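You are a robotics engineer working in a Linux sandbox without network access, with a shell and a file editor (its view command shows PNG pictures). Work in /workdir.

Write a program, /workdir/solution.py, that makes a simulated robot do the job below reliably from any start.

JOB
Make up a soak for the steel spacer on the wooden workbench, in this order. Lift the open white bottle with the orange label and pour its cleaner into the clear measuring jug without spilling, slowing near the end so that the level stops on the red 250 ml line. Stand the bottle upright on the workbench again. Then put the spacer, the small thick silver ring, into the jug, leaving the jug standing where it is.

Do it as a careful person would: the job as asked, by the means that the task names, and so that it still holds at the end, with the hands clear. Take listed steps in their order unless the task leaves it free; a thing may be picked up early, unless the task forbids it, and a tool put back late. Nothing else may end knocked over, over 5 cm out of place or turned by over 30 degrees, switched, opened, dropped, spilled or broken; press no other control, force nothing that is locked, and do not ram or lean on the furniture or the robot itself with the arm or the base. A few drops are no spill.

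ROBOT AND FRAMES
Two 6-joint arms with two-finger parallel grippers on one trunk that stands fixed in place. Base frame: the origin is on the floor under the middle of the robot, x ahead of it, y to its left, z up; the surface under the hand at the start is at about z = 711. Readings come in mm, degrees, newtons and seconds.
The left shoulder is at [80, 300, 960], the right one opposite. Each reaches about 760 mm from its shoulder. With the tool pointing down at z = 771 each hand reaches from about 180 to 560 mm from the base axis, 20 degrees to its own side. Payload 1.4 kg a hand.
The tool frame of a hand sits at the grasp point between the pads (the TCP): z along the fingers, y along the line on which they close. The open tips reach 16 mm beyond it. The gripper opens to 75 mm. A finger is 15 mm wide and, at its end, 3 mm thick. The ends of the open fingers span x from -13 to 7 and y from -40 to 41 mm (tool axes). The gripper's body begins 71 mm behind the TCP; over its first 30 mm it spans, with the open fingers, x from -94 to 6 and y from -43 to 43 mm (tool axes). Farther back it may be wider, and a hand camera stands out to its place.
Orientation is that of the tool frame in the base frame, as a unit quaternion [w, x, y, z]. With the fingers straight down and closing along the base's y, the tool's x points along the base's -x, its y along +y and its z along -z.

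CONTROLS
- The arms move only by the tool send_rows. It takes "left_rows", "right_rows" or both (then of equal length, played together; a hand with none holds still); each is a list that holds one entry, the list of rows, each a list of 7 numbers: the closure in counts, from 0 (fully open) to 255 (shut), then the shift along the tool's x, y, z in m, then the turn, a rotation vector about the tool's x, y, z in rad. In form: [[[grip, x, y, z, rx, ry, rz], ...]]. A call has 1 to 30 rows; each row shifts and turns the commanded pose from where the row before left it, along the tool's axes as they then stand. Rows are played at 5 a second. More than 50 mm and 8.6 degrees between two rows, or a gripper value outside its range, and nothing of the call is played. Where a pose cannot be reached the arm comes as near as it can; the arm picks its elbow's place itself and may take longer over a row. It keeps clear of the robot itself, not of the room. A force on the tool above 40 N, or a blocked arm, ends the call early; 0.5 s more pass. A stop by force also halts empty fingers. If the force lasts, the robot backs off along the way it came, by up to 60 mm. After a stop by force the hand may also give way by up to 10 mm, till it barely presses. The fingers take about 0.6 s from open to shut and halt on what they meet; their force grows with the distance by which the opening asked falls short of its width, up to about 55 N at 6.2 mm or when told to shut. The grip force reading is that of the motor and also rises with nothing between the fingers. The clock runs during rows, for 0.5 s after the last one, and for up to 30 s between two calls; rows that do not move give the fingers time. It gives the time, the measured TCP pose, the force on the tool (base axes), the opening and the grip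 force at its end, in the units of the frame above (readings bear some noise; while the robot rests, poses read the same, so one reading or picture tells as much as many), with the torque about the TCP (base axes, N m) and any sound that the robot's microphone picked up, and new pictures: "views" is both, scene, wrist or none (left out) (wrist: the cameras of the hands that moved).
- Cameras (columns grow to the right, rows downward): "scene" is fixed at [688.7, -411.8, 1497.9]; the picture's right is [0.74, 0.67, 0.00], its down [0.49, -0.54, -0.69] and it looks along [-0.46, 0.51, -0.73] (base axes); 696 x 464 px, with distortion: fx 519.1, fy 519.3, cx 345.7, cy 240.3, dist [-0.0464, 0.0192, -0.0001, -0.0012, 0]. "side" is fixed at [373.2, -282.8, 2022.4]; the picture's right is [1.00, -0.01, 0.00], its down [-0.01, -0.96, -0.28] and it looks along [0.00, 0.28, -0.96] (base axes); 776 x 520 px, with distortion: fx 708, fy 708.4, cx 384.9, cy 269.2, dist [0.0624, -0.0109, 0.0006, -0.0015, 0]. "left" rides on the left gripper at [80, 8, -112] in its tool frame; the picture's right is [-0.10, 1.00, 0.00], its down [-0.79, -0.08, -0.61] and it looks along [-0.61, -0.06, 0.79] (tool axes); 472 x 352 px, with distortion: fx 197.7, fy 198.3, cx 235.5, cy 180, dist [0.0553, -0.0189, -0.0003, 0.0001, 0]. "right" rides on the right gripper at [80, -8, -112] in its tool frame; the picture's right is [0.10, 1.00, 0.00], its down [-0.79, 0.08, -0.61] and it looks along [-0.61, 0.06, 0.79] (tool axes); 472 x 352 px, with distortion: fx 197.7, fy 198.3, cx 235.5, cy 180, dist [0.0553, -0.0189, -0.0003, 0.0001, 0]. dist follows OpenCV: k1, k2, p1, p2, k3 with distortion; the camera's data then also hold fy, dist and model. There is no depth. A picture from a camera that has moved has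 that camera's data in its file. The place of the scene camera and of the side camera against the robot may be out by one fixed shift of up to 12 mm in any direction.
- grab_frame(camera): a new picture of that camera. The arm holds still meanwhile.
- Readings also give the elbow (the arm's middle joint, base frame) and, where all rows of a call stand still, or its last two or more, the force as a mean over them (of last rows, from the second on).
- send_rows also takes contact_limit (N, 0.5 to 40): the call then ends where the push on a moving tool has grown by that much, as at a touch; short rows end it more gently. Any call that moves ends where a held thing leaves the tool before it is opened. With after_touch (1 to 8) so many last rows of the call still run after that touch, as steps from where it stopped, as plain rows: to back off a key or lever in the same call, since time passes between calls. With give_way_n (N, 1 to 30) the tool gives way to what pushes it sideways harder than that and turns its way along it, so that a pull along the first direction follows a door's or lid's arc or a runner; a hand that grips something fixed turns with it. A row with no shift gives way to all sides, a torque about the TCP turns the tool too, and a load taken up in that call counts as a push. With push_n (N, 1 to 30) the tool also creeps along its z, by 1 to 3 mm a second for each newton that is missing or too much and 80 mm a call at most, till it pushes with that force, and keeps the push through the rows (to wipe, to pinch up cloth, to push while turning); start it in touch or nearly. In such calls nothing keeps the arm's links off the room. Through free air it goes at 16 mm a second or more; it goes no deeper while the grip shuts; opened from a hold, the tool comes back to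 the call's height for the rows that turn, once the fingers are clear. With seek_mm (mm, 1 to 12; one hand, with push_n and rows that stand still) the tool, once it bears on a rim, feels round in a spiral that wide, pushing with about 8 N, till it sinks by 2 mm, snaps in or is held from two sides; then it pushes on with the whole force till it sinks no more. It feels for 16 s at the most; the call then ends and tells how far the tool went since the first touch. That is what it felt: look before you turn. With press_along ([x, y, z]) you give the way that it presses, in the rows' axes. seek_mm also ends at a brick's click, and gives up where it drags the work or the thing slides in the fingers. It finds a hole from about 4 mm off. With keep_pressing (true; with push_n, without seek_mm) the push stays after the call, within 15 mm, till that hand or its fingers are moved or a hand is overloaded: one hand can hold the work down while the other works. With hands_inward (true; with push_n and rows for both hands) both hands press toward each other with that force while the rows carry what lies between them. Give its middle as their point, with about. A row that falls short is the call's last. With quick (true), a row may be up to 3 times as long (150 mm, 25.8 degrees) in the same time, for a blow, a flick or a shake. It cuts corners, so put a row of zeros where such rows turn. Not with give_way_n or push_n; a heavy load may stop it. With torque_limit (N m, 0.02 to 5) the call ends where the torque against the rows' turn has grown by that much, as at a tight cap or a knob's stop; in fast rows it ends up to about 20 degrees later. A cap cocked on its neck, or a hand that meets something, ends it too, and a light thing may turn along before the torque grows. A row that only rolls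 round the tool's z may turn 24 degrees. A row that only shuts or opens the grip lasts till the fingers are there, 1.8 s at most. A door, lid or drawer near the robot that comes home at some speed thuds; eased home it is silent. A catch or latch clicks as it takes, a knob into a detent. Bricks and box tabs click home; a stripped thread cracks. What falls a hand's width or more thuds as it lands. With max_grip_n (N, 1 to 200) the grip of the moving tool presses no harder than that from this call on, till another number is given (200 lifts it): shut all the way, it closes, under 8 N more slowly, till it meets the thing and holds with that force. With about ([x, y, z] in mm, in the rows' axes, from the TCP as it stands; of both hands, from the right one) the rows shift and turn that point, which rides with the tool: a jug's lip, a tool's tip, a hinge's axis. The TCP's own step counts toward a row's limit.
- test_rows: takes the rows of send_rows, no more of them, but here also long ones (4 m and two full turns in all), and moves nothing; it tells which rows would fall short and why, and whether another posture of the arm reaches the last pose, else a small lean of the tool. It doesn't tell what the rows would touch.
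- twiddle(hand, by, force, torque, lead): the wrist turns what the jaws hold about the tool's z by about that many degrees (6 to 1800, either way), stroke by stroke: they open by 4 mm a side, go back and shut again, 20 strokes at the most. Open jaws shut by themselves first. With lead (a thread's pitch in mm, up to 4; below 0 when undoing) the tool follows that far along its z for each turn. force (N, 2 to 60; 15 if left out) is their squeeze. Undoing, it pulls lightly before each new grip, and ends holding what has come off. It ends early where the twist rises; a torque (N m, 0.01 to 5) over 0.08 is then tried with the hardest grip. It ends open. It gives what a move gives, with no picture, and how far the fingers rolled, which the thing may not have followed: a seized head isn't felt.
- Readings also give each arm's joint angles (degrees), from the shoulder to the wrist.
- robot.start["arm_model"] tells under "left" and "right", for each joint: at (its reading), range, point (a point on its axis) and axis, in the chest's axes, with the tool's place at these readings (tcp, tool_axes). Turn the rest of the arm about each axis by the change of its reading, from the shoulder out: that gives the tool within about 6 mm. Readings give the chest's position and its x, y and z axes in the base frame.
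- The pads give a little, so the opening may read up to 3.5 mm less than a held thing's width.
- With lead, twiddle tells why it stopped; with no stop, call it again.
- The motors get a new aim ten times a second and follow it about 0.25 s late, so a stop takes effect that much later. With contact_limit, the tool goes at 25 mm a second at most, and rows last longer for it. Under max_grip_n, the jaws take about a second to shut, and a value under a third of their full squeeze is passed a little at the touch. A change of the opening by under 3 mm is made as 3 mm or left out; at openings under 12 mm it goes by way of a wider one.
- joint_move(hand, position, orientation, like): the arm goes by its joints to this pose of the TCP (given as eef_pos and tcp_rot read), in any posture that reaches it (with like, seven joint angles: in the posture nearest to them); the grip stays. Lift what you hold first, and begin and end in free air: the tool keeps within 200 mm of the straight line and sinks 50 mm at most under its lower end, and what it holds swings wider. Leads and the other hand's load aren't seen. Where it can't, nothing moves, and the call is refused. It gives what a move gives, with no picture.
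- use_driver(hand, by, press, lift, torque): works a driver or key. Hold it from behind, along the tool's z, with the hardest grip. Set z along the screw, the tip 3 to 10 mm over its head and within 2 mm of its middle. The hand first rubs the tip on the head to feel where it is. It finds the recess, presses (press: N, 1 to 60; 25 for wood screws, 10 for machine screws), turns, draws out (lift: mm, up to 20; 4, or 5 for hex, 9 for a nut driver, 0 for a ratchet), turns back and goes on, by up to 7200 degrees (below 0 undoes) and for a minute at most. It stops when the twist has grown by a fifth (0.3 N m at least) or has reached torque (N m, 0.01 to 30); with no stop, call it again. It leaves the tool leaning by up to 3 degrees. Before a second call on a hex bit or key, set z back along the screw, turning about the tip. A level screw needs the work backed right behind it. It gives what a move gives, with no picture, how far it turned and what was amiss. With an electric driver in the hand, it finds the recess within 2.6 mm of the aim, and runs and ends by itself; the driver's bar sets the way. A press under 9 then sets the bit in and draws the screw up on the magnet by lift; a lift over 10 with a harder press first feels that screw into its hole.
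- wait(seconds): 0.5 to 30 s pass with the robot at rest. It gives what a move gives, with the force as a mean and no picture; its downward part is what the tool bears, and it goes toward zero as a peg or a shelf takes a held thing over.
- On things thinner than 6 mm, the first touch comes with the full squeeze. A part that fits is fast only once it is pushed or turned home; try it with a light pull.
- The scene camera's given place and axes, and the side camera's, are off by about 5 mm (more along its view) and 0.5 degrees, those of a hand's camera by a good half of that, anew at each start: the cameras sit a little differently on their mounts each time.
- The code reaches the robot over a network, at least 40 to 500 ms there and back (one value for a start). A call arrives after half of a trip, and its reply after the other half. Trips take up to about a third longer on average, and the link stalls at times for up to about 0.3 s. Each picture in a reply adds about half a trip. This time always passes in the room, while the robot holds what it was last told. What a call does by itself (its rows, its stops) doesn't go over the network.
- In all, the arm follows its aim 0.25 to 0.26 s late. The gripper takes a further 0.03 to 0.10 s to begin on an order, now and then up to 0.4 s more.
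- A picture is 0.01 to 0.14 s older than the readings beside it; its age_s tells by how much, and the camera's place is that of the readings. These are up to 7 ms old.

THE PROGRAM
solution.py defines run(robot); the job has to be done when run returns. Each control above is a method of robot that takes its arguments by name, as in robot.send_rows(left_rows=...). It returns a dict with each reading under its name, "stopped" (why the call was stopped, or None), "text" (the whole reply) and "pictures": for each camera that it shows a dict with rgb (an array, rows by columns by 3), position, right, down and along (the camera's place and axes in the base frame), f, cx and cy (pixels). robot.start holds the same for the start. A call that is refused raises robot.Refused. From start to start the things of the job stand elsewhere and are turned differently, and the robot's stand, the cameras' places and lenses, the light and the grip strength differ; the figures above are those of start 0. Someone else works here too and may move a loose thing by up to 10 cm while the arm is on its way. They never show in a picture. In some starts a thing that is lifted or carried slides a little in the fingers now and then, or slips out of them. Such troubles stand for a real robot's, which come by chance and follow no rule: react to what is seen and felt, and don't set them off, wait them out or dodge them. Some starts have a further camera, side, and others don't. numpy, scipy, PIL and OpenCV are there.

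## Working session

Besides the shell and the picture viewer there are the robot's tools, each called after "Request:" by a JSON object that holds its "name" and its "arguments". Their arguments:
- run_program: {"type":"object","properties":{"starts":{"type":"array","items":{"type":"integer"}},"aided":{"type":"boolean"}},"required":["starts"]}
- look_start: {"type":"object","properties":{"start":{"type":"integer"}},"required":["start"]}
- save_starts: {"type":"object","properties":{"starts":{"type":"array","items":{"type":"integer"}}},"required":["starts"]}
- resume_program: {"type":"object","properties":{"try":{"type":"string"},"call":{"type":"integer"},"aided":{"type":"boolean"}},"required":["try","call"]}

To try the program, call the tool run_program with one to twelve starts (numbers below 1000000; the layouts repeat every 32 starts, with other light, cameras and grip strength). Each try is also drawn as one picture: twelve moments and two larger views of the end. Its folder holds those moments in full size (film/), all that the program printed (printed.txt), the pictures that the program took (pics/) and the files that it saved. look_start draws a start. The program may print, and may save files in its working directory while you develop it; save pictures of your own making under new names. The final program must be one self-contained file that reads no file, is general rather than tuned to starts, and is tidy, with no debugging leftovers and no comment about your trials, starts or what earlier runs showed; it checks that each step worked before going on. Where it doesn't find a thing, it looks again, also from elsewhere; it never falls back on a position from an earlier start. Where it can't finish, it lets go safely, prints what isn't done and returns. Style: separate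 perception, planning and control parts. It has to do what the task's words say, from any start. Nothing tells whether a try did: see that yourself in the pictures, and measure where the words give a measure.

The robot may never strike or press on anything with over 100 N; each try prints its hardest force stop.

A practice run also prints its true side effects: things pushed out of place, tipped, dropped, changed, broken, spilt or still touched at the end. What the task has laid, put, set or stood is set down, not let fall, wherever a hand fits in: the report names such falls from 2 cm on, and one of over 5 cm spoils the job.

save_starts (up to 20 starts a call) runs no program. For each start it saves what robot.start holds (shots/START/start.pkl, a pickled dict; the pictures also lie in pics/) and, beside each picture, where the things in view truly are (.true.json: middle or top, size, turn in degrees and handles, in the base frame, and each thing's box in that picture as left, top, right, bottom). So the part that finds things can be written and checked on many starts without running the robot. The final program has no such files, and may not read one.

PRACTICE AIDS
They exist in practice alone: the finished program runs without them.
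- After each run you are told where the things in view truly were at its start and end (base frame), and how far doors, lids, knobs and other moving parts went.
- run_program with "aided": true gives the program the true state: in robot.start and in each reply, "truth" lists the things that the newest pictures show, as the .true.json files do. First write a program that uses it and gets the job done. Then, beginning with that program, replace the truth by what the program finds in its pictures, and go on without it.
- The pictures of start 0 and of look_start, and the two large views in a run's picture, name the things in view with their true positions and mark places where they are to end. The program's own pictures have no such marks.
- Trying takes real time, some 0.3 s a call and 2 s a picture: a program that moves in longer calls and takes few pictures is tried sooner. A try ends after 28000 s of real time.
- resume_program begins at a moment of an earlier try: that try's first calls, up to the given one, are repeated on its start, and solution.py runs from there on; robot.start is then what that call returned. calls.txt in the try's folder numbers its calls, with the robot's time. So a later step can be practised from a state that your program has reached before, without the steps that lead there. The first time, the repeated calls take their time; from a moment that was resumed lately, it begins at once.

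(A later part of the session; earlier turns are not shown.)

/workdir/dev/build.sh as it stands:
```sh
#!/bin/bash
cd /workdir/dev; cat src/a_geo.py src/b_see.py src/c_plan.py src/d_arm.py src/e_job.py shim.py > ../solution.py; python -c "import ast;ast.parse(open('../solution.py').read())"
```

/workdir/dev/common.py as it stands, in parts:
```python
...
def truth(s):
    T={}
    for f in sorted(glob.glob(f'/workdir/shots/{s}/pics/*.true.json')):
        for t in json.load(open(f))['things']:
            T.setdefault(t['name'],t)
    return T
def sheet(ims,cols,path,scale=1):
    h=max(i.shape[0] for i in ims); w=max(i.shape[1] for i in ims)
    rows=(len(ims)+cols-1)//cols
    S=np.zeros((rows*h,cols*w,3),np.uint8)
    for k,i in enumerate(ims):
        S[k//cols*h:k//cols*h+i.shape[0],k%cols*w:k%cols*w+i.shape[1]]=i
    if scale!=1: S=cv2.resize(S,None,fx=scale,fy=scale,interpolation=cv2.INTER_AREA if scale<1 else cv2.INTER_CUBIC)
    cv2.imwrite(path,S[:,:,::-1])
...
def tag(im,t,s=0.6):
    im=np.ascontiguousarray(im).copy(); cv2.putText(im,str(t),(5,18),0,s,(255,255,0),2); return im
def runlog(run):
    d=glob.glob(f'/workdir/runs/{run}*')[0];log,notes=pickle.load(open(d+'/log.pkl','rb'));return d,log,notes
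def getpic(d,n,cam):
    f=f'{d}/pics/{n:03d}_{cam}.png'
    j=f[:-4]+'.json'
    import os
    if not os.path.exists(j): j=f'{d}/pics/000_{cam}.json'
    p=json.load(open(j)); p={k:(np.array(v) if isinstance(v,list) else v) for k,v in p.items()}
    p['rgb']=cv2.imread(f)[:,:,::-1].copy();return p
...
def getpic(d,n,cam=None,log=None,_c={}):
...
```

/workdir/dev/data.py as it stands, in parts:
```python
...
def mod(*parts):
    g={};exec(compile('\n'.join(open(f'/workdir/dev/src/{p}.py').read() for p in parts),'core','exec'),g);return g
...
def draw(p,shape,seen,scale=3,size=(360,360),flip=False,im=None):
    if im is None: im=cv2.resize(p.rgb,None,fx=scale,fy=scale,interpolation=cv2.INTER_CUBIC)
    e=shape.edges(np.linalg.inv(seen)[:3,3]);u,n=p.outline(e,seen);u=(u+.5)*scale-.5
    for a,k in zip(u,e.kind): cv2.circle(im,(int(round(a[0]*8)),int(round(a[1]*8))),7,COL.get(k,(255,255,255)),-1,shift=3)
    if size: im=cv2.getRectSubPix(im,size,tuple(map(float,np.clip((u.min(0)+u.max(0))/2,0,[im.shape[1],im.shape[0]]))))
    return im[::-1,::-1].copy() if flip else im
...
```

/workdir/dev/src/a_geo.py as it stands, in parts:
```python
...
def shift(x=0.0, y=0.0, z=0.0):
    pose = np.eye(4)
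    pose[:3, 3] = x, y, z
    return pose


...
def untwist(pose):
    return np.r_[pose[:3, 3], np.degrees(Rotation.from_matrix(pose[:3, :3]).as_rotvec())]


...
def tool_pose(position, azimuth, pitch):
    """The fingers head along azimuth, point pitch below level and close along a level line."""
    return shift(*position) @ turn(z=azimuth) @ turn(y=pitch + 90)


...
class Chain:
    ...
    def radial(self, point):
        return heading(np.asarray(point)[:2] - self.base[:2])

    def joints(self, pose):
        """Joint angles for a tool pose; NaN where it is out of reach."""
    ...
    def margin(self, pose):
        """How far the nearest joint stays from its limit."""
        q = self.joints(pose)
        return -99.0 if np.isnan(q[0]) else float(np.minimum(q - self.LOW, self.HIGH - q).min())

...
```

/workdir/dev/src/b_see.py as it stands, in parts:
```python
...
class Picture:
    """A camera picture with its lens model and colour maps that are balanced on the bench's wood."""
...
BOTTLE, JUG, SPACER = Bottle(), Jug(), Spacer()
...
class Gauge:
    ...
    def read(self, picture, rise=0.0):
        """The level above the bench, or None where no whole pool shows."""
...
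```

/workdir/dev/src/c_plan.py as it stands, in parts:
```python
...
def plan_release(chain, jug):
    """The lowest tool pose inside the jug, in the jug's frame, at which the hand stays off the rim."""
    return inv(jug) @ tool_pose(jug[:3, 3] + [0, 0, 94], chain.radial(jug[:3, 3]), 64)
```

```bash
cd /workdir; cat dev/src/c_plan.py dev/src/d_arm.py
```

```text
# ======================================================================================
# Planning
# ======================================================================================

OPEN = 75.0
SAFE_HEIGHT = BENCH + 300
BODY_GRIP = tool_pose([-4, 0, 128], 0, 28)
BODY_APPROACH = ((85, 35), (65, 10), (42, 0), (20, 0), (0, 0))
NECK_HEIGHT = 226.0


def hand_points(opening):
    """Points all over the hand, in the tool frame."""
    return np.concatenate([np.linspace(block[:, None], block[None], 5).reshape(-1, 3)
                           for block in Chain.hand_blocks(opening)])


def clearance(points, thing, radius, height):
    """How far points stay from an upright cylinder round a thing."""
    out = norm(points[:, :2] - thing[:2, 3], axis=1) - radius
    up = points[:, 2] - BENCH - height
    return float(np.where((out > 0) & (up > 0), np.hypot(out, up), np.maximum(out, up)).min())


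def jug_clearance(points, jug):
    """The clearance from the jug, where its handle counts for less since it is on one side only."""
    return min(clearance(points, jug, 62, JUG.TOP), 20 + 0.5 * clearance(points, jug, JUG.HANDLE_REACH, 135))


def steepest(chain, position, azimuth, pitch, leeway=100.0):
    """The tool pose at a position that is as near to this pitch as the joints allow."""
    pitches = sorted(np.arange(pitch - 2 * int(leeway / 4), pitch + leeway / 8, 2.0), key=lambda p: abs(p - pitch))
    poses = [tool_pose(position, azimuth, p) for p in pitches]
    return next((pose for pose in poses if chain.margin(pose) >= 0), max(poses, key=chain.margin))


def look_pose(chain, index=0):
    """Poses high over the bench: the first is out of the fixed cameras' way, the others give new views."""
    x, y, azimuth = ((310, 420, 25), (340, 190, 45), (430, 330, 55), (330, 300, -10))[index]
    side = np.sign(chain.base[1])
    return steepest(chain, [x, side * y, SAFE_HEIGHT + 10], -side * azimuth, 62)


def body_grip_value(chain, bottle, azimuth, jug):
    """How much room the joints and the hand have for taking the bottle from this azimuth."""
    stand = shift(*bottle[:3, 3]) @ turn(z=azimuth)
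    poses = [stand @ shift(-back, 0, up) @ BODY_GRIP for back, up in BODY_APPROACH + ((0, 70),)]
    room = min(jug_clearance(apply(pose, hand_points(OPEN)), jug) for pose in poses[::2])
    return min(min(chain.margin(pose) for pose in poses), room - 25)


def plan_bottle_grip(chain, bottle, jug):
    """The azimuth for the grip, and by how much the bottle has to be turned for it."""
    azimuths = chain.radial(bottle[:3, 3]) + np.arange(15, 70, 4)
    values = [min(body_grip_value(chain, bottle, azimuth, jug), 25) for azimuth in azimuths]
    best = azimuths[np.argmax(np.convolve(values, [1, 2, 1], "same"))]
    as_it_stands = best + wrap(heading(bottle[:, 0]) - best, 180)
    if as_it_stands > 5 and body_grip_value(chain, bottle, as_it_stands, jug) >= min(4, max(values) - 7):
        return as_it_stands, 0.0
    return best, best - as_it_stands


def plan_neck_grip(chain, bottle, angle):
    """The tool pose, in the bottle's frame, from which it can be turned by this angle."""
    neck = bottle[:3, 3] + [0, 0, NECK_HEIGHT]

    def room(azimuth, pitch):
        return min(chain.margin(tool_pose(neck + [0, 0, up], azimuth + a, pitch)) for a in (0, angle) for up in (0, 60))

    options = [(chain.radial(neck) - angle / 2 + off, pitch) for pitch in (55, 48, 40) for off in (0, -10, 10)]
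    azimuth, pitch = max(options, key=lambda option: min(room(*option), 8))
    return inv(bottle) @ tool_pose(neck, azimuth, pitch)


def plan_watch(chain, jug):
    """The pose from which a hand camera sees the jug's side."""
    def pose(azimuth):
        return shift(*jug[:2, 3]) @ turn(z=azimuth) @ tool_pose([-145, 0, BENCH + 100], 0, 28)

    def value(azimuth):
        return min(chain.margin(pose(azimuth)), chain.margin(shift(z=130) @ pose(azimuth)), 8) - 0.1 * abs(azimuth + 75)

    return pose(max(range(-110, 11, 5), key=value))


class PourPath:
    """The bottle's poses from where it stands to over the jug, and as it tips there."""
    SKEW, AIM_TILT, MOST_TILT = 50.0, 42.0, 118.0
    LIP = shift(16.5 * np.cos(np.radians(SKEW)), 16.5 * np.sin(np.radians(SKEW)), BOTTLE.TOP)
    GAP, CLUTTER = 24.0, BENCH + 76

    def __init__(self, chain, stand, jug):
        self.stand, self.jug = stand, jug
        body = BOTTLE.surface(np.linspace(0, BOTTLE.TOP, 30)[:, None], np.arange(0, 360, 15)).reshape(-1, 3)
        self.points = np.r_[body, apply(BODY_GRIP, hand_points(60))]

        def value(direction):
            self.direction = direction
            room = min(chain.margin(self.at(tilt) @ BODY_GRIP) for tilt in (10, 25, 42, 60, 80, 100, 112))
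            return min(room, 20) - 0.1 * abs(direction - 105)

        self.direction = max(range(60, 151, 10), key=value)

    def at(self, tilt):
        """The bottle's pose at a tilt: as low as its clearance from the jug and the things on the bench allows."""
        share = min(tilt / self.AIM_TILT, 1.0)
        first = self.jug[:3, 3] - (self.stand @ self.LIP)[:3, 3]
        bearing = self.direction + (1 - share) * wrap(heading(first) - self.direction)
        back = (1 - share) * norm(first[:2]) + share * np.interp(tilt, [self.AIM_TILT, 65], [22, 10])
        skew = share * self.SKEW + (1 - share) * wrap(self.direction - heading(self.stand[:, 0]))
        pose = (shift(*self.jug[:2, 3]) @ turn(z=bearing) @ shift(-back) @ turn(z=self.direction - bearing)
                @ turn(y=tilt) @ turn(z=-skew) @ inv(self.LIP))
        points = apply(pose, self.points)
        out = norm(points[:, :2] - self.jug[:2, 3], axis=1)
        floor = BENCH + self.GAP + np.maximum(JUG.TOP - 3 * np.maximum(out - 80, 0), 133 - 3 * np.maximum(out - 110, 0))
        return shift(z=(np.maximum(floor, self.CLUTTER) - points[:, 2]).max()) @ pose

    def between(self, start, end):
        return [self.at(tilt) for tilt in np.linspace(start, end, 2 + int(abs(end - start) / 6))[1:]]


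class Dosing:
    """Chooses tilt steps so that the flow slows as the level nears the line."""
    TARGET = 250.0
    TILTS, YIELDS = [45, 55, 65, 72, 78, 95, 105], [4, 8, 14, 24, 35, 35, 15]

    @classmethod
    def yield_at(cls, tilt):
        """Millilitres that one degree more lets out."""
        return float(np.interp(tilt, cls.TILTS, cls.YIELDS))

    @classmethod
    def dry_step(cls, tilt):
        return float(np.clip(45 / cls.yield_at(tilt + 5), 1.2, 4))

    @classmethod
    def step(cls, tilt, volume, flow, period):
        wanted = np.clip((cls.TARGET - volume - 2 * flow * period) / 5, 2.5, 16)
        head = 20 * (np.sqrt(wanted) - np.sqrt(max(flow, 0)))
        return float(np.clip((wanted * period + 0.6 * head) / cls.yield_at(tilt), -1.0 if flow > 2 * wanted + 4 else 0, 1.2))


def plan_spacer_grip(chain, spacer, jug, bottle, opening):
    """The tool pose on the spacer that keeps the hand and the joints clear."""
    points = hand_points(opening)

    def pose(option):
        return tool_pose(spacer[:3, 3] + [0, 0, 21], chain.radial(spacer[:3, 3]) + option[0], option[1])

    def value(option):
        joints = min(chain.margin(shift(z=up) @ pose(option)) for up in (0, 100))
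        room = min(jug_clearance(apply(pose(option), points), jug), clearance(apply(pose(option), points), bottle, 50, 250))
        return min(room, 40) + 3 * min(joints, 3) - 0.05 * abs(option[0]) - 0.2 * abs(option[1] - 70)

    return pose(max(((azimuth, pitch) for azimuth in range(-80, 81, 10) for pitch in (70, 62, 54)), key=value))


def plan_release(chain, jug):
    """The lowest tool pose inside the jug, in the jug's frame, at which the hand stays off the rim."""
    return inv(jug) @ tool_pose(jug[:3, 3] + [0, 0, 94], chain.radial(jug[:3, 3]), 64)

# ======================================================================================
# Control
# ======================================================================================

class Link:
    """The robot's controls, with the newest readings."""

    def __init__(self, robot):
        self.robot = robot
        self.readings = robot.start
        self.fixed_cameras = [name for name in ("side", "scene") if name in robot.start["pictures"]]

    def play(self, side, rows, **options):
        try:
            self.readings = self.robot.send_rows(**{side + "_rows": [rows]}, **options)
        except self.robot.Refused as refusal:
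            raise Trouble(f"a move was refused ({refusal})")
        return self.readings["stopped"]

    def wait(self, seconds):
        self.readings = self.robot.wait(seconds=seconds)

    def frame(self, camera):
        return self.robot.grab_frame(camera=camera)["pictures"][camera]


class Arm:
    """One arm. Its joints are springs with friction, so the command has to lead the wanted pose."""
    STIFFNESS = np.radians([80, 80, 80, 10, 10, 10])
    FRICTION = np.array([0.15, 0.5, 0.45, 0.3, 0.45, 0.4])
    TOLERANCE = np.array([0.1, 0.15, 0.15, 0.3, 0.3, 0.4])
    MOST_LEAD = np.array([1.5, 2.5, 2.5, 4.0, 4.0, 4.0])

    def __init__(self, link, side):
        self.link, self.side, self.chain = link, side, Chain(side)
        self.goal = self.command = self.pose
        self.lead = np.zeros(6)
        self.weight, self.weight_at = 0.0, np.zeros(3)
        self.closure = 0

    @property
    def pose(self):
        w, x, y, z = self.link.readings[self.side + "_tcp_rot"]
        pose = shift(*self.link.readings[self.side + "_eef_pos"])
        pose[:3, :3] = Rotation.from_quat([x, y, z, w]).as_matrix()
        return pose

    @property
    def opening(self):
        return self.link.readings[self.side + "_grip_width"]

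    def sag(self, q):
        """Joint deflections under one newton of load."""
        point = apply(self.chain.frames(q)[-1], self.weight_at)
        return self.chain.weight_torques(q, point) / self.STIFFNESS

    def _command_for(self, goal, weight, lead):
        q = self.chain.joints(goal)
        if np.isnan(q[0]):
            raise Trouble("a pose is out of reach")
        return self.chain.frames(q + lead - weight * self.sag(q))[-1]

    def _play(self, commands, **options):
        for first in range(0, len(commands), 30):
            rows = []
            for command in commands[first:first + 30]:
                step = untwist(inv(self.command) @ command)
                rows.append([self.closure, *map(float, np.r_[step[:3] / 1000, np.radians(step[3:])])])
                self.command = command
            stopped = self.link.play(self.side, rows, **options)
            if stopped:
                self.goal = self.command = self.pose
                self.lead = np.zeros(6)
                raise Stopped(stopped)

    def move(self, *goals, speed=150.0, spin=30.0, weight=None, lead=None, **options):
        """Go straight through the goals; the borne weight and the lead change on the way."""
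        path, change = [], 0 if weight is None else abs(weight - self.weight)
        for goal in goals:
            start = path[-1] if path else self.goal
            mm, degrees = distance(start, goal)
            count = int(np.ceil(5 * max(mm / speed, degrees / spin, 1e-3 + 0.25 * change)))
            path += [blend(start, goal, (i + 1) / count) for i in range(count)]
        weights = np.linspace(self.weight, self.weight if weight is None else weight, len(path) + 1)[1:]
        leads = np.linspace(self.lead, np.zeros(6) if lead is None else lead, len(path) + 1)[1:]
        commands = [self._command_for(*step) for step in zip(path, weights, leads)]
        self.goal, self.weight, self.lead = path[-1], weights[-1], leads[-1]
        self._play(commands, **options)

    def _lead_toward(self, goal):
        """The lead that takes each joint from where it rests to the goal."""
        now = self.chain.joints(self.pose)
        way = self.chain.joints(goal) - now
        held = self.chain.joints(self.goal) + self.lead - now
        sign = np.sign(way)
        pulling = sign * np.maximum(sign * held, self.FRICTION)
        return np.nan_to_num(np.clip(np.where(abs(way) > self.TOLERANCE, pulling, held), -self.MOST_LEAD, self.MOST_LEAD))

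    def place(self, goal, speed=60.0, spin=15.0, rounds=3, within=1.5):
        """Go to a pose and work off what friction leaves of the way."""
        for _ in range(rounds):
            self.move(goal, speed=speed, spin=spin, lead=self._lead_toward(goal))
            mm, degrees = distance(self.pose, goal)
            if mm < within and degrees < 0.6 * within:
                break

    def travel(self, goal, height=SAFE_HEIGHT):
        """Go up, across at a safe height and down to the goal."""
        def over(pose):
            fingers = pose[:3, 2]
            azimuth, pitch = heading(np.cross(pose[:3, 1], [0, 0, 1])), np.degrees(np.arcsin(-fingers[2]))
            return [steepest(self.chain, [*pose[:2, 3], z], azimuth, pitch, z - pose[2, 3])
                    for z in np.arange(height, pose[2, 3] + 10, -45.0)[::-1]]

        if distance(self.goal, goal) > (1, 1):
            self.move(*over(self.goal), *over(goal)[::-1], goal)

    def weigh(self):
        """Take the borne weight from how far the joints sag."""
        q = self.chain.joints(self.goal)
        sag = self.sag(q) / self.FRICTION
        left = np.nan_to_num(self.chain.joints(self.pose) - q - self.lead) / self.FRICTION
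        self.move(self.goal, weight=float(np.clip(self.weight + sag @ left / (sag @ sag), 0, 12)))

    def relax(self):
        """Take the strain out of the joints, so that nothing springs when the fingers open."""
        self.move(self.pose, weight=0.0, speed=30, spin=10)

    def grip(self, closure, force=200):
        self.closure = closure
        self._play([self.command] * 4, max_grip_n=force)


class Stopped(Trouble):
    """The robot ended a move early."""
```

```bash
cd /workdir; cat dev/src/e_job.py dev/src/shim.py dev/shim.py dev/common.py dev/data.py 2>/dev/null
```

```text
class Eyes:
    """Takes pictures with the robot's own parts masked, and finds things in them."""

    def __init__(self, link, arms):
        self.link, self.arms = link, arms
        self.mounts = {arm.side: np.eye(4) for arm in arms}
        self.first = {arm.side: (link.readings["pictures"][arm.side], arm.pose) for arm in arms}

    def calibrate(self):
        for arm in self.arms:
            frames, tools = zip(self.first[arm.side], (self.link.frame(arm.side), arm.pose))
            self.mounts[arm.side] = calibrate_mount([Picture(frame, False) for frame in frames], tools, arm.opening)[0]

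    def picture(self, camera):
        picture = Picture(self.link.frame(camera), camera not in self.mounts)
        picture.pose = picture.pose @ self.mounts.get(camera, np.eye(4))
        for arm in self.arms:
            own = [apply(arm.pose, block) for block in Fingers(arm.opening).blocks()]
            for block in own if arm.side == camera else arm.chain.blocks(arm.pose, arm.opening):
                picture.hide(block)
        return picture

    def overview(self):
        return [self.picture(camera) for camera in self.link.fixed_cameras]

    def find(self, shape, name, free_arms, pictures=None):
        """A thing's pose on the bench; where it does not stand out, the free hands look too, from pose to pose."""
        pictures = list(pictures or self.overview())
        maps = []
        for index in range(5):
            maps += [BenchSearch.scores(picture, shape) for picture in pictures[len(maps):]]
            pose, sure = BenchSearch.best(pictures, shape, maps)
            if sure or index == 4:
                break
            for arm in free_arms:
                arm.travel(look_pose(arm.chain, index))
                pictures.append(self.picture(arm.side))
                arm.travel(look_pose(arm.chain))
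        note("find", name, pose, sure, index)
        if pose is None:
            raise Trouble(f"the {name} is nowhere to be seen")
        return pose

    def close_look(self, arm, shape, guess, first, name):
        """A thing's pose as the arm's readings place it. The first look allows for all of their error."""
        picture = self.picture(arm.side)
        guesses = [guess, guess @ turn(z=180)] if first and shape is BOTTLE else [guess]
        pose, quality = max((locate(picture, shape, g, *((12, 3) if first else (4, 1.5))) for g in guesses),
                            key=lambda result: result[1])
        note("look", name, picture.pose, pose, quality)
        if quality < 0.22:
            raise Trouble(f"the {name} is not where it was")
        return pose


class Job:
    def __init__(self, robot):
        self.link = Link(robot)
        self.left, self.right = Arm(self.link, "left"), Arm(self.link, "right")
        self.eyes = Eyes(self.link, (self.left, self.right))

    def run(self):
        for arm in (self.right, self.left):
            arm.travel(look_pose(arm.chain))
        self.eyes.calibrate()
        pictures = self.eyes.overview()
        self.jug = self.eyes.find(JUG, "jug", self.eyes.arms, pictures)
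        self.bottle = self.eyes.find(BOTTLE, "bottle", self.eyes.arms, pictures)
        for _ in range(3):
            azimuth, angle = plan_bottle_grip(self.right.chain, self.bottle, self.jug)
            note("plan", azimuth, angle)
            if not angle:
                break
            self.turn_bottle(angle)
            self.bottle = self.eyes.find(BOTTLE, "bottle", self.eyes.arms)
        self.grip_bottle(azimuth)
        self.pour()
        self.stand_bottle()
        self.left.travel(look_pose(self.left.chain))
        self.take_spacer()
        self.sink_spacer()

    def turn_bottle(self, angle):
        """Turn the bottle on the bench by its neck, so that its flat sides suit the hand."""
        arm, bottle = self.right, self.bottle
        grip = plan_neck_grip(arm.chain, bottle, angle)
        planned = bottle
        arm.travel(bottle @ shift(z=25) @ grip @ shift(z=-70))
        for index, back in enumerate((35, 0)):
            bottle = self.eyes.close_look(arm, BOTTLE, bottle, index == 0, "bottle")
            aligned = bottle @ turn(z=wrap(heading(planned[:, 0]) - heading(bottle[:, 0])))
            arm.place(aligned @ grip @ shift(z=-back))
        arm.grip(255, force=25)
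        note("neck", arm.opening)
        self.eyes.picture("right")
        arm.move(*[aligned @ turn(z=a) @ grip for a in np.linspace(0, angle, 7)[1:]], spin=20)
        self.eyes.picture("right")
        arm.relax()
        arm.grip(0)
        arm.move(shift(z=25) @ arm.goal @ shift(z=-70))
        arm.travel(look_pose(arm.chain))

    def grip_bottle(self, azimuth):
        arm, bottle = self.right, self.bottle

        def facing(bottle):
            """The bottle's frame, turned half round if need be so that its x heads along the azimuth."""
            return bottle @ turn(z=180 * (abs(wrap(heading(bottle[:, 0]) - azimuth)) > 90))

        back, up = BODY_APPROACH[0]
        arm.travel(facing(bottle) @ shift(-back, 0, up) @ BODY_GRIP)
        for index, (back, up) in enumerate(BODY_APPROACH[1:]):
            bottle = self.eyes.close_look(arm, BOTTLE, bottle, index == 0, "bottle")
            arm.place(facing(bottle) @ shift(-back, 0, up) @ BODY_GRIP)
        arm.grip(255)
        note("body", arm.opening)
        bottle = self.eyes.close_look(arm, BOTTLE, bottle, False, "bottle")
        self.label_turn = inv(facing(bottle)) @ bottle
        self.held = inv(arm.pose) @ facing(bottle)
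        self.stand_read = facing(bottle)
        self.stand = facing(self.bottle)
        self.misreading = self.stand_read @ inv(self.stand)
        arm.weight_at = apply(self.held, np.array([0, 0, 75.0]))

    def tool_for(self, bottle):
        return self.misreading @ bottle @ inv(self.held)

    def aim(self, path, tilt):
        """Bring the bottle's mouth over the jug as the fixed cameras see the two."""
        arm = self.right
        for _ in range(3):
            pictures = self.eyes.overview()
            offsets = {}
            for picture in pictures:
                seen, quality = refine_on_bench(picture, JUG, self.jug)
                offsets[picture] = shift(*(seen - self.jug)[:2, 3]) if quality > 0.15 else np.eye(4)
                note("offset", offsets[picture], quality)
            guess = inv(self.misreading) @ arm.pose @ self.held
            bottle, quality = locate_held(pictures, offsets, guess @ self.label_turn)
            note("held", bottle, quality, guess @ self.label_turn, list(offsets.values()))
            bottle = bottle @ self.label_turn
            if quality > 0.2:
                self.misreading = arm.pose @ self.held @ inv(bottle)
            miss = norm((bottle @ path.LIP - path.at(tilt) @ path.LIP)[:3, 3])
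            arm.place(self.tool_for(path.at(tilt)), rounds=2, within=3)
            if miss < 10:
                break

    def pour(self):
        arm = self.right
        self.jug = self.eyes.find(JUG, "jug", [self.left])
        self.left.travel(plan_watch(self.left.chain, self.jug))
        picture = self.eyes.picture("left")
        seen, quality = locate(picture, JUG, self.jug, 12, 3)
        note("look", "jug", picture.pose, seen, quality)
        path = self.path = PourPath(arm.chain, self.stand, self.jug)
        arm.move(self.tool_for(shift(z=12) @ self.stand), weight=6.0, speed=15)
        arm.move(self.tool_for(path.at(0)), speed=60)
        arm.weigh()
        note("weight", arm.weight)
        tilt = path.AIM_TILT
        arm.move(*map(self.tool_for, path.between(0, tilt)), speed=70, spin=12)
        arm.weigh()
        note("weight", arm.weight)
        self.aim(path, tilt)
        gauge = Gauge(self.eyes.picture("left"), seen)
        full, volume, flow, then, checked = arm.weight, 0.0, 0.0, self.link.readings["clock"], False
        while tilt < path.MOST_TILT:
            picture = self.eyes.picture("left")
            now = self.link.readings["clock"]
            period, then = max(now - then, 0.7), now
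            area = gauge.wet_area(picture)
            level = gauge.read(picture, flow * period / 7) if area > 1500 else None
            if level is not None:
                flow, volume = (Pool(level).volume() - volume) / period, Pool(level).volume()
                note("gauge", gauge.seen, gauge.place, level, gauge.quality)
            note("pour", now, tilt, tilt_of(inv(self.misreading) @ arm.pose @ self.held), area, level, volume, flow)
            if volume + flow * period > Dosing.TARGET:
                break
            if area < 100 and tilt > 62 and not checked:
                self.aim(path, tilt)
                checked = True
            tilt += Dosing.step(tilt, volume, flow, period) if level else Dosing.dry_step(tilt) * (1 if area < 100 else 0.4)
            arm.move(self.tool_for(path.at(tilt)), spin=6, weight=full - volume * 0.0098, lead=arm.lead)
        arm.move(*map(self.tool_for, path.between(tilt, tilt - 14)), spin=25)
        for _ in range(2):
            self.link.wait(1)
            level = gauge.read(self.eyes.picture("left"))
            note("gauge", gauge.seen, gauge.place, level, gauge.quality)
        self.eyes.overview()
        arm.move(*map(self.tool_for, path.between(tilt - 14, path.AIM_TILT)), speed=70, spin=15)
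        self.misreading = self.stand_read @ inv(self.stand)
        arm.move(*map(self.tool_for, path.between(path.AIM_TILT, 0)), speed=70, spin=15)

    def stand_bottle(self):
        arm = self.right
        arm.weigh()
        note("weight", arm.weight)
        arm.place(self.tool_for(shift(z=20) @ self.stand), rounds=2, within=3)
        arm.move(self.tool_for(shift(z=-2) @ self.stand), speed=15)
        arm.move(self.tool_for(shift(z=-2) @ self.stand), weight=0.0)
        arm.relax()
        self.eyes.picture("right")
        arm.grip(0)
        stand = arm.pose @ inv(BODY_GRIP)
        arm.place(stand @ shift(-40, 0, 10) @ BODY_GRIP, rounds=1)
        arm.move(stand @ shift(-85, 0, 40) @ BODY_GRIP)
        arm.travel(look_pose(arm.chain))

    def take_spacer(self):
        arm = self.left
        spacer = self.eyes.find(SPACER, "spacer", [arm])
        grip = inv(spacer) @ plan_spacer_grip(arm.chain, spacer, self.jug, self.bottle, 62)
        arm.closure = 45
        arm.travel(spacer @ shift(z=110) @ grip)
        for index, up in enumerate((55, 22, 0)):
            spacer = self.eyes.close_look(arm, SPACER, spacer, index == 0, "spacer")
            arm.place(spacer @ shift(z=up) @ grip)
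        arm.grip(255)
        note("spacer", arm.opening)
        arm.move(shift(z=40) @ arm.goal, speed=60)
        self.eyes.picture("left")

    def sink_spacer(self):
        arm, jug = self.left, self.jug
        release = plan_release(arm.chain, jug)
        arm.travel(jug @ shift(z=120) @ release, BENCH + 215)
        for index, up in enumerate((85, 0)):
            jug = self.eyes.close_look(arm, JUG, jug, index == 0, "jug")
            arm.place(jug @ shift(z=up) @ release)
        self.eyes.picture("left")
        arm.grip(105)
        arm.move(jug @ shift(z=110) @ release, speed=60)
        self.eyes.picture("left")
        arm.closure = 0
        arm.travel(plan_watch(arm.chain, self.jug), BENCH + 215)
        self.eyes.picture("left")
        arm.travel(look_pose(arm.chain))


def run(robot):
    Job(robot).run()

# ---- dev shim ----
import pickle, traceback, time
np.set_printoptions(precision=1,suppress=True,linewidth=200)
class Rec:
    def __init__(s,r): s.r=r;s.start=r.start;s.Refused=r.Refused;s.log=[('start',{},s.strip(r.start))];s.truth={}; s.upd(r.start)
    def upd(s,rep):
        for t in rep.get('truth') or []: s.truth[t['name']]=t
    def strip(s,rep): return {k:v for k,v in rep.items() if k not in('pictures','arm_model')}
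    def __getattr__(s,n):
        def f(**kw):
            rep=getattr(s.r,n)(**kw);s.log.append((n,kw,s.strip(rep)));s.upd(rep);return rep
        return f
REC=[None];NOTES=[]
def note(*a): NOTES.append((len(REC[0].log)-1,)+a)
_run=run
def run(robot):
    r=REC[0]=Rec(robot)
    try: _run(r)
    except Exception: traceback.print_exc()
    pickle.dump((r.log,NOTES),open('log.pkl','wb'))
import pickle, json, glob, numpy as np, cv2
def load(s): return pickle.load(open(f'/workdir/shots/{s}/start.pkl','rb'))
def truth(s):
    T={}
    for f in sorted(glob.glob(f'/workdir/shots/{s}/pics/*.true.json')):
        for t in json.load(open(f))['things']:
            T.setdefault(t['name'],t)
    return T
def sheet(ims,cols,path,scale=1):
    h=max(i.shape[0] for i in ims); w=max(i.shape[1] for i in ims)
    rows=(len(ims)+cols-1)//cols
    S=np.zeros((rows*h,cols*w,3),np.uint8)
    for k,i in enumerate(ims):
        S[k//cols*h:k//cols*h+i.shape[0],k%cols*w:k%cols*w+i.shape[1]]=i
    if scale!=1: S=cv2.resize(S,None,fx=scale,fy=scale,interpolation=cv2.INTER_AREA if scale<1 else cv2.INTER_CUBIC)
    cv2.imwrite(path,S[:,:,::-1])
def pics(run,cam):
    out=[]
    for f in sorted(glob.glob(f'/workdir/runs/{run}*/pics/*_{cam}.png')):
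        d=json.load(open(f[:-4]+'.json')); d={k:(np.array(v) if isinstance(v,list) else v) for k,v in d.items()}
        d['rgb']=cv2.imread(f)[:,:,::-1].copy(); d['file']=f; d['n']=int(f.split('/')[-1].split('_')[0]); out.append(d)
    return out
def tag(im,t,s=0.6):
    im=np.ascontiguousarray(im).copy(); cv2.putText(im,str(t),(5,18),0,s,(255,255,0),2); return im
def runlog(run):
    d=glob.glob(f'/workdir/runs/{run}*')[0];log,notes=pickle.load(open(d+'/log.pkl','rb'));return d,log,notes
def getpic(d,n,cam):
    f=f'{d}/pics/{n:03d}_{cam}.png'
    j=f[:-4]+'.json'
    import os
    if not os.path.exists(j): j=f'{d}/pics/000_{cam}.json'
    p=json.load(open(j)); p={k:(np.array(v) if isinstance(v,list) else v) for k,v in p.items()}
    p['rgb']=cv2.imread(f)[:,:,::-1].copy();return p
def truth_at(log,n):
    T={}
    for l in log[:n+1]:
        for t in l[2].get('truth') or []: T[t['name']]=t
    return T
def reading_at(log,n):
    return [l[2] for l in log[:n+1] if 'left_eef_pos' in l[2]][-1]
def getpic(d,n,cam=None,log=None,_c={}):
    if d not in _c:
        log=pickle.load(open(d+'/log.pkl','rb'))[0]
        fs=[f for f in sorted(glob.glob(d+'/pics/*.png'),key=lambda f:int(f.split('/')[-1].split('_')[0])) if not f.split('/')[-1].startswith('000')]
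        _c[d]=dict(zip([i for i,l in enumerate(log) if l[0]=='grab_frame'],fs))
    f=_c[d][n] if n else f'{d}/pics/000_{cam}.png'
    p=json.load(open(f[:-4]+'.json')); p={k:(np.array(v) if isinstance(v,list) else v) for k,v in p.items()}
    p['rgb']=cv2.imread(f)[:,:,::-1].copy();p['cam']=f.split('_')[-1][:-4];return p
from common import *
import sys
def mod(*parts):
    g={};exec(compile('\n'.join(open(f'/workdir/dev/src/{p}.py').read() for p in parts),'core','exec'),g);return g
np.set_printoptions(precision=1,suppress=True,linewidth=220)
def poses(T):
    from kin import mk,rz
    b=T['bath cleaner bottle'];j=T['measuring jug'];y=np.radians(j['yaw']);s=T['thick steel spacer']
    return dict(bottle=mk([*b['centre'][:2],711],rz(b['yaw'])),jug=mk([j['centre'][0]-15*np.cos(y),j['centre'][1]-15*np.sin(y),711],rz(j['yaw'])),spacer=mk([*s['centre'][:2],711],np.eye(3)))
COL=dict(white=(0,255,0),label=(0,255,255),hole=(255,0,255),grey=(0,0,255),face=(0,255,0),shade=(0,255,255),glass=(0,255,0),dark=(0,255,0),liquid=(255,255,0),surface=(255,0,0))
def draw(p,shape,seen,scale=3,size=(360,360),flip=False,im=None):
    if im is None: im=cv2.resize(p.rgb,None,fx=scale,fy=scale,interpolation=cv2.INTER_CUBIC)
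    e=shape.edges(np.linalg.inv(seen)[:3,3]);u,n=p.outline(e,seen);u=(u+.5)*scale-.5
    for a,k in zip(u,e.kind): cv2.circle(im,(int(round(a[0]*8)),int(round(a[1]*8))),7,COL.get(k,(255,255,255)),-1,shift=3)
    if size: im=cv2.getRectSubPix(im,size,tuple(map(float,np.clip((u.min(0)+u.max(0))/2,0,[im.shape[1],im.shape[0]]))))
    return im[::-1,::-1].copy() if flip else im
def masked(G,data,cam,reading,fix=None):
    from kin import pose
    p=G['Picture'](data,cam in('side','scene'))
    if fix is not None: p.pose=p.pose@fix
    for h in('left','right'):
        T=pose(reading,h);w=reading[h+'_grip_width']
        if h==cam:
            for b in G['Fingers'](w).blocks(): p.hide(G['apply'](T,b),3)
        else:
            for b in G['Chain'](h).blocks(T,w): p.hide(b)
    return p
```

```bash
cd /workdir/dev; cat t11.py; python - <<'E'
import re
p='src/c_plan.py';s=open(p).read()
a=s.index('def plan_release')
s=s[:a]+'''def plan_release(chain, jug):
    """The lowest tool pose inside the jug, in the jug's frame, at which the hand stays off the rim."""
    poses = [tool_pose(jug[:3, 3] + [0, 0, 94], chain.radial(jug[:3, 3]), pitch) for pitch in (64, 60, 56, 52, 48, 44)]
    return inv(jug) @ max(poses, key=lambda pose: min(chain.margin(pose), chain.margin(shift(z=100) @ pose), 2))
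'''
open(p,'w').write(s)
E
python - <<'E'
import sys;sys.path.insert(0,'/workdir/dev')
from data import *
G=mod('a_geo','b_see','c_plan')
c=G['Chain']('left')
for s in range(32):
    P=poses(truth(s));j=P['jug'];r=j@G['plan_release'](c,j)
    print(s,j[:2,3],round(np.degrees(np.arcsin(-r[2,2]))),[round(c.margin(G['shift'](z=u)@r)) for u in(0,100,120)],c.joints(G['shift'](z=100)@r))
E
```

```text
from data import *;G=mod('a_geo','b_see','c_plan');globals().update(G);import time
R=Chain('right');L=Chain('left')
print([[round(c.margin(look_pose(c,i))) for i in range(4)] for c in(R,L)])
for s in range(32):
    P=poses(truth(s));t=time.time();az,an=plan_bottle_grip(R,P['bottle'],P['jug']);st=shift(*P['bottle'][:3,3])@turn(z=az)
    g=plan_neck_grip(R,P['bottle'],an);pp=PourPath(R,st,P['jug']);w=plan_watch(L,P['jug']);sg=plan_spacer_grip(L,P['spacer'],P['jug'],P['bottle'],62)
    print(s,'az %.0f turn %.0f val %.0f'%(az,an,body_grip_value(R,P['bottle'],az,P['jug'])),'neck m %.0f'%min(R.margin(P['bottle']@turn(z=a)@g) for a in(0,an)),'| pour',pp.direction,'m %.0f'%min(R.margin(pp.at(t)@BODY_GRIP) for t in range(0,115,5)),[int((pp.at(t)@pp.LIP)[2,3]) for t in(0,20,42,60,75,90,105)],'| watch %.0f m %.0f'%(heading(w[:,2]),L.margin(w)),'| sp az %.0f p %.0f cl %.0f m %.0f'%(heading(sg[:,2]),np.degrees(np.arcsin(-sg[2,2])),jug_clearance(apply(sg,hand_points(62)),P['jug']),L.margin(sg)),'rel m %.0f'%L.margin(shift(z=120)@P['jug']@plan_release(L,P['jug'])),round(time.time()-t,1))
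0 [432.   22.7] 64 [60, 41, 37] [-36.7  29.8  85.2  39.    0.   -0. ]
1 [424.4  78.3] 64 [60, 45, 40] [-31.3  21.7  97.1  35.3   0.   -0. ]
2 [501.6  29.1] 64 [52, 33, 28] [-31.5  43.2  63.4  47.4  -0.    0. ]
3 [497.4 -52.1] 64 [41, 19, -99] [-38.8  59.9  33.   61.1  -0.    0. ]
4 [456.4 109.9] 64 [64, 44, 39] [-25.6  24.4  93.1  36.4   0.   -0. ]
5 [517.7  20.1] 64 [48, 28, 23] [-31.5  48.9  53.4  51.7  -0.    0. ]
6 [514.9  28.9] 64 [49, 30, 25] [-30.8  46.6  57.4  50.   -0.    0. ]
7 [438.9  58.5] 64 [62, 43, 38] [-32.5  26.5  90.1  37.4   0.   -0. ]
8 [520.9  76.9] 64 [53, 34, 29] [-25.8  41.5  66.3  46.2  -0.    0. ]
9 [446.   38.4] 64 [60, 41, 36] [-34.1  30.3  84.4  39.3  -0.    0. ]
10 [503.7  74.4] 64 [55, 36, 32] [-27.   37.8  72.5  43.7  -0.    0. ]
11 [415.1 -55.4] 64 [54, 35, 31] [-45.   39.   70.5  44.5  -0.    0. ]
12 [434.4  17.6] 64 [60, 40, 36] [-37.   30.9  83.5  39.6  -0.    0. ]
13 [394.3  52.6] 64 [57, 46, 41] [-36.5  19.4 100.2  34.4  -0.    0. ]
14 [ 433.4 -103.6] 64 [45, 24, 18] [-47.2  53.9  44.3  55.8   0.    0. ]
15 [449.2 -19.4] 64 [54, 35, 31] [-39.4  39.2  70.1  44.7   0.   -0. ]
16 [452.5 -34. ] 64 [52, 33, 29] [-40.4  42.4  64.7  46.9  -0.    0. ]
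17 [452.1  -5.8] 64 [55, 36, 32] [-37.9  37.6  72.7  43.7  -0.    0. ]
18 [523.9  32.3] 64 [48, 29, 24] [-30.   48.6  54.   51.5  -0.   -0. ]
19 [484.6  10.9] 64 [52, 33, 29] [-34.3  42.   65.5  46.6   0.   -0. ]
20 [452.4 -21.2] 64 [54, 35, 30] [-39.3  40.2  68.5  45.3  -0.    0. ]
21 [475.7  61.6] 64 [58, 39, 35] [-29.8  33.3  79.8  41.    0.   -0. ]
22 [424.2 124.9] 64 [53, 46, 42] [-25.7  17.  103.5  33.6  -0.    0. ]
23 [404.  39.] 64 [61, 44, 40] [-37.2  22.8  95.5  35.7  -0.    0. ]
24 [485.5 -22.1] 64 [48, 29, 24] [-37.1  47.9  55.1  51.    0.    0. ]
25 [396.2 -63.9] 64 [56, 37, 32] [-47.3  37.2  73.5  43.4   0.   -0. ]
26 [438.4 -28. ] 64 [55, 36, 31] [-40.9  38.5  71.2  44.2   0.   -0. ]
27 [465.7  31.9] 64 [57, 38, 34] [-33.5  34.9  77.1  42.   -0.    0. ]
28 [469.5  62. ] 64 [59, 40, 36] [-30.2  32.   81.8  40.2   0.   -0. ]
29 [437.5 -22.4] 64 [55, 36, 32] [-40.5  37.4  73.   43.5   0.    0. ]
30 [496.8  27.1] 64 [52, 33, 29] [-32.   42.3  64.8  46.8  -0.   -0. ]
31 [522.   56.3] 64 [51, 32, 27] [-27.8  44.4  61.2  48.3   0.   -0. ]
```

```bash
cd /workdir/dev; sed -i 's/chain.margin(shift(z=100) @ pose), 2))/chain.margin(shift(z=120) @ pose), 2))/' src/c_plan.py; ./build.sh
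```

```text
(no output)
```

Request:
{"name": "run_program", "arguments": {"starts": [0,26], "aided": true}}

```text
start 0: the program ran to its end; ended at 54 s after 36 calls; force stops 0; side effects: none; picture: runs/009_start0/film.png
truly, at the start (base frame, mm): bath cleaner bottle middle [382.0, -142.0, 835.0], turned 149.0 degrees; measuring jug middle [417.0, 23.0, 783.0], turned 179.0 degrees; wooden workbench top [610.0, -87.0, 711.0], turned -90.0 degrees; thick steel spacer middle [435.0, 157.0, 720.0], turned -100.0 degrees; lid middle [450.0, -380.0, 723.0], turned -90.0 degrees; red bar bush middle [560.0, -260.0, 733.0], turned -90.0 degrees; red bar bush middle [570.0, -350.0, 733.0], turned -90.0 degrees; two-core probe lead middle [618.0, 343.0, 714.0]; red test probe middle [550.0, 503.0, 722.0], turned 90.0 degrees; short end link nut middle [615.0, -110.0, 759.0], turned 90.0 degrees; long end link nut middle [550.0, 45.0, 759.0], turned -90.0 degrees; grease tub lid middle [680.0, -430.0, 760.0], turned -90.0 degrees; long end link middle [550.0, -56.0, 742.0], turned -90.0 degrees; grease tub middle [680.0, -430.0, 736.0], turned -90.0 degrees; test supply power key middle [705.0, 424.0, 738.0], slid to -0.0 (shut 0.0, open 2.0); short end link middle [615.0, -34.0, 742.0], turned 90.0 degrees
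truly, at the end (base frame, mm): bath cleaner bottle middle [381.0, -144.0, 835.0], turned 76.0 degrees; measuring jug middle [417.0, 23.0, 783.0], turned 179.0 degrees; wooden workbench top [610.0, -87.0, 711.0], turned -90.0 degrees; thick steel spacer middle [435.0, 157.0, 720.0], turned -100.0 degrees; red bar bush middle [560.0, -260.0, 733.0], turned -90.0 degrees; long end link middle [550.0, -56.0, 742.0], turned -90.0 degrees; lid middle [450.0, -380.0, 723.0], turned -90.0 degrees; short end link nut middle [615.0, -110.0, 759.0], turned 90.0 degrees; red bar bush middle [570.0, -350.0, 733.0], turned -90.0 degrees; long end link nut middle [550.0, 45.0, 759.0], turned -90.0 degrees; short end link middle [615.0, -34.0, 742.0], turned 90.0 degrees; parts bath run key middle [739.0, -178.0, 741.0], slid to -0.0 (shut 0.0, open 2.0); red test probe middle [550.0, 503.0, 722.0], turned 90.0 degrees; grease tub lid middle [680.0, -430.0, 760.0], turned -90.0 degrees; grease tub middle [680.0, -430.0, 736.0], turned -90.0 degrees; two-core probe lead middle [618.0, 343.0, 714.0]
truly, parts that move: test supply power key slides from 0 (shut) to 2 (open) mm: -0 at the start, -0 to -0 on the way, -0 at the end; parts scale tare button slides from 0 (shut) to 2 (open) mm: -0 at the start, -0 to -0 on the way, -0 at the end; parts bath run key slides from 0 (shut) to 2 (open) mm: -0 at the start, -0 to -0 on the way, -0 at the end
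Traceback (most recent call last):
  File "solution.py", line 1285, in run
    try: _run(r)
         ~~~~^^^
  File "solution.py", line 1266, in run
    Job(robot).run()
    ~~~~~~~~~~~~~~^^
  File "solution.py", line 1100, in run
    self.grip_bottle(azimuth)
    ~~~~~~~~~~~~~~~~^^^^^^^^^
  File "solution.py", line 1137, in grip_bottle
    bottle = self.eyes.close_look(arm, BOTTLE, bottle, index == 0, "bottle")
  File "solution.py", line 1076, in close_look
    raise Trouble(f"the {name} is not where it was")
<run_path>.Trouble: the bottle is not where it was

start 26: the program ran to its end; ended at 28 s after 21 calls; force stops 0; side effects: cleaner is still touched; picture: runs/009_start26/film.png
truly, at the start (base frame, mm): bath cleaner bottle middle [377.0, -252.0, 835.0], turned 51.0 degrees; measuring jug middle [433.0, -42.0, 783.0], turned -111.0 degrees; wooden workbench top [660.0, -137.0, 711.0], turned -90.0 degrees; thick steel spacer middle [468.0, 196.0, 720.0], turned -156.0 degrees; red bar bush middle [610.0, -310.0, 733.0], turned -90.0 degrees; lid middle [500.0, -430.0, 723.0], turned -90.0 degrees; red bar bush middle [620.0, -400.0, 733.0], turned -90.0 degrees; short end link nut middle [665.0, -160.0, 759.0], turned 90.0 degrees; long end link middle [600.0, -106.0, 742.0], turned -90.0 degrees; red test probe middle [600.0, 453.0, 722.0], turned 90.0 degrees; short end link middle [665.0, -84.0, 742.0], turned 90.0 degrees; grease tub lid middle [730.0, -480.0, 760.0], turned -90.0 degrees; two-core probe lead middle [668.0, 293.0, 714.0]; grease tub middle [730.0, -480.0, 736.0], turned -90.0 degrees; parts bath run key middle [789.0, -228.0, 741.0], slid to -0.0 (shut 0.0, open 2.0); long end link nut middle [600.0,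 -5.0, 759.0], turned -90.0 degrees
truly, at the end (base frame, mm): bath cleaner bottle middle [379.0, -252.0, 836.0], turned 50.0 degrees; measuring jug middle [433.0, -42.0, 783.0], turned -111.0 degrees; wooden workbench top [660.0, -137.0, 711.0], turned -90.0 degrees; thick steel spacer middle [468.0, 196.0, 720.0], turned -156.0 degrees; lid middle [500.0, -430.0, 723.0], turned -90.0 degrees; red bar bush middle [610.0, -310.0, 733.0], turned -90.0 degrees; long end link middle [600.0, -106.0, 742.0], turned -90.0 degrees; red bar bush middle [620.0, -400.0, 733.0], turned -90.0 degrees; short end link nut middle [665.0, -160.0, 759.0], turned 90.0 degrees; long end link nut middle [600.0, -5.0, 759.0], turned -90.0 degrees; short end link middle [665.0, -84.0, 742.0], turned 90.0 degrees; red test probe middle [600.0, 453.0, 722.0], turned 90.0 degrees; parts bath run key middle [789.0, -228.0, 741.0], slid to -0.0 (shut 0.0, open 2.0); grease tub lid middle [730.0, -480.0, 760.0], turned -90.0 degrees; grease tub middle [730.0, -480.0, 736.0], turned -90.0 degrees
truly, parts that move: parts bath run key slides from 0 (shut) to 2 (open) mm: -0 at the start, -0 to -0 on the way, -0 at the end; vice jaw slides from 0 (shut) to 80 (open) mm: 0 at the start, 0 to 0 on the way, 0 at the end; test supply power key slides from 0 (shut) to 2 (open) mm: -0 at the start, -0 to -0 on the way, -0 at the end; vice screw bar turns from 0 (shut) to 200 (open) degrees: 0 at the start, 0 to 0 on the way, 0 at the end
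Traceback (most recent call last):
  File "solution.py", line 1285, in run
    try: _run(r)
         ~~~~^^^
  File "solution.py", line 1266, in run
    Job(robot).run()
    ~~~~~~~~~~~~~~^^
  File "solution.py", line 1100, in run
    self.grip_bottle(azimuth)
    ~~~~~~~~~~~~~~~~^^^^^^^^^
  File "solution.py", line 1141, in grip_bottle
    bottle = self.eyes.close_look(arm, BOTTLE, bottle, False, "bottle")
  File "solution.py", line 1076, in close_look
    raise Trouble(f"the {name} is not where it was")
<run_path>.Trouble: the bottle is not where it was
```

```bash
cd /workdir/dev; cat > vlook.py <<'E'
from data import *;G=mod('a_geo','b_see','c_plan');globals().update(G)
import sys
ims=[]
flt=sys.argv[2].split(',') if len(sys.argv)>2 else None
for run in sys.argv[1].split(','):
    d,log,notes=runlog(run)
    for n in notes:
        if n[1]=='look' and (not flt or n[2] in flt):
            data=getpic(d,n[0]);p=Picture(data,False);p.pose=n[3];sh=dict(bottle=BOTTLE,jug=JUG,spacer=SPACER)[n[2]]
            print(run,n[0],n[2],untwist(n[4]),'q %.2f'%n[5])
            ims.append(tag(draw(p,sh,inv(p.pose)@n[4],1.3,None,True),f'{n[0]} {n[5]:.2f}'))
        elif n[1] in('find',): print(run,n[0],n[1],n[2],untwist(n[3]),n[4:])
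        elif n[1] not in('look','gauge','offset','held'): print(run,n)
sheet(ims,3,'/workdir/v/a.png')
E
python vlook.py 009_start0,009_start26
```

```text
009_start0 6 find jug [429.1  15.3 711.    0.    0.   -0. ] (True, 0)
009_start0 6 find bottle [ 378. -151.  711.    0.    0.  149.] (True, 0)
009_start0 (6, 'plan', np.float64(72.10571985183566), np.float64(-76.90915609123107))
009_start0 8 bottle [ 371.  -134.4  710.3    3.4   -1.1  149.6] q 0.58
009_start0 11 bottle [ 372.7 -136.   710.     3.4   -0.9  149.4] q 0.58
009_start0 (15, 'neck', 33.9)
009_start0 24 find bottle [ 377.6 -152.9  711.     0.     0.    75.2] (True, 0)
009_start0 (24, 'plan', np.float64(75.16173887337354), 0.0)
009_start0 26 bottle [ 378.  -139.5  714.7    2.6    0.8   76.1] q 0.43
009_start0 30 bottle [ 378.7 -142.6  714.     2.3    1.2   75.6] q 0.42
009_start0 34 bottle [ 377.3 -142.5  712.6    2.     1.4   76.3] q 0.32
009_start0 36 bottle [ 375.8 -142.7  710.7    1.8    1.8   77.1] q 0.19
009_start26 6 find jug [429.8 -28.6 711.    0.    0.    0. ] (True, 0)
009_start26 6 find bottle [ 367.9 -251.7  711.     0.     0.    52.1] (True, 0)
009_start26 (6, 'plan', np.float64(52.13931643926324), 0.0)
009_start26 8 bottle [ 364.6 -245.2  707.4    4.4    3.6   49.9] q 0.52
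009_start26 10 bottle [ 365.6 -246.8  706.9    4.2    3.8   49.8] q 0.47
009_start26 14 bottle [ 366.1 -249.6  703.7    3.7    4.7   49. ] q 0.44
009_start26 16 bottle [ 366.3 -247.9  705.2    3.8    3.8   49.3] q 0.31
009_start26 (20, 'body', 59.4)
009_start26 21 bottle [ 369.  -243.2  705.9    4.6    3.9   48.6] q 0.15
```

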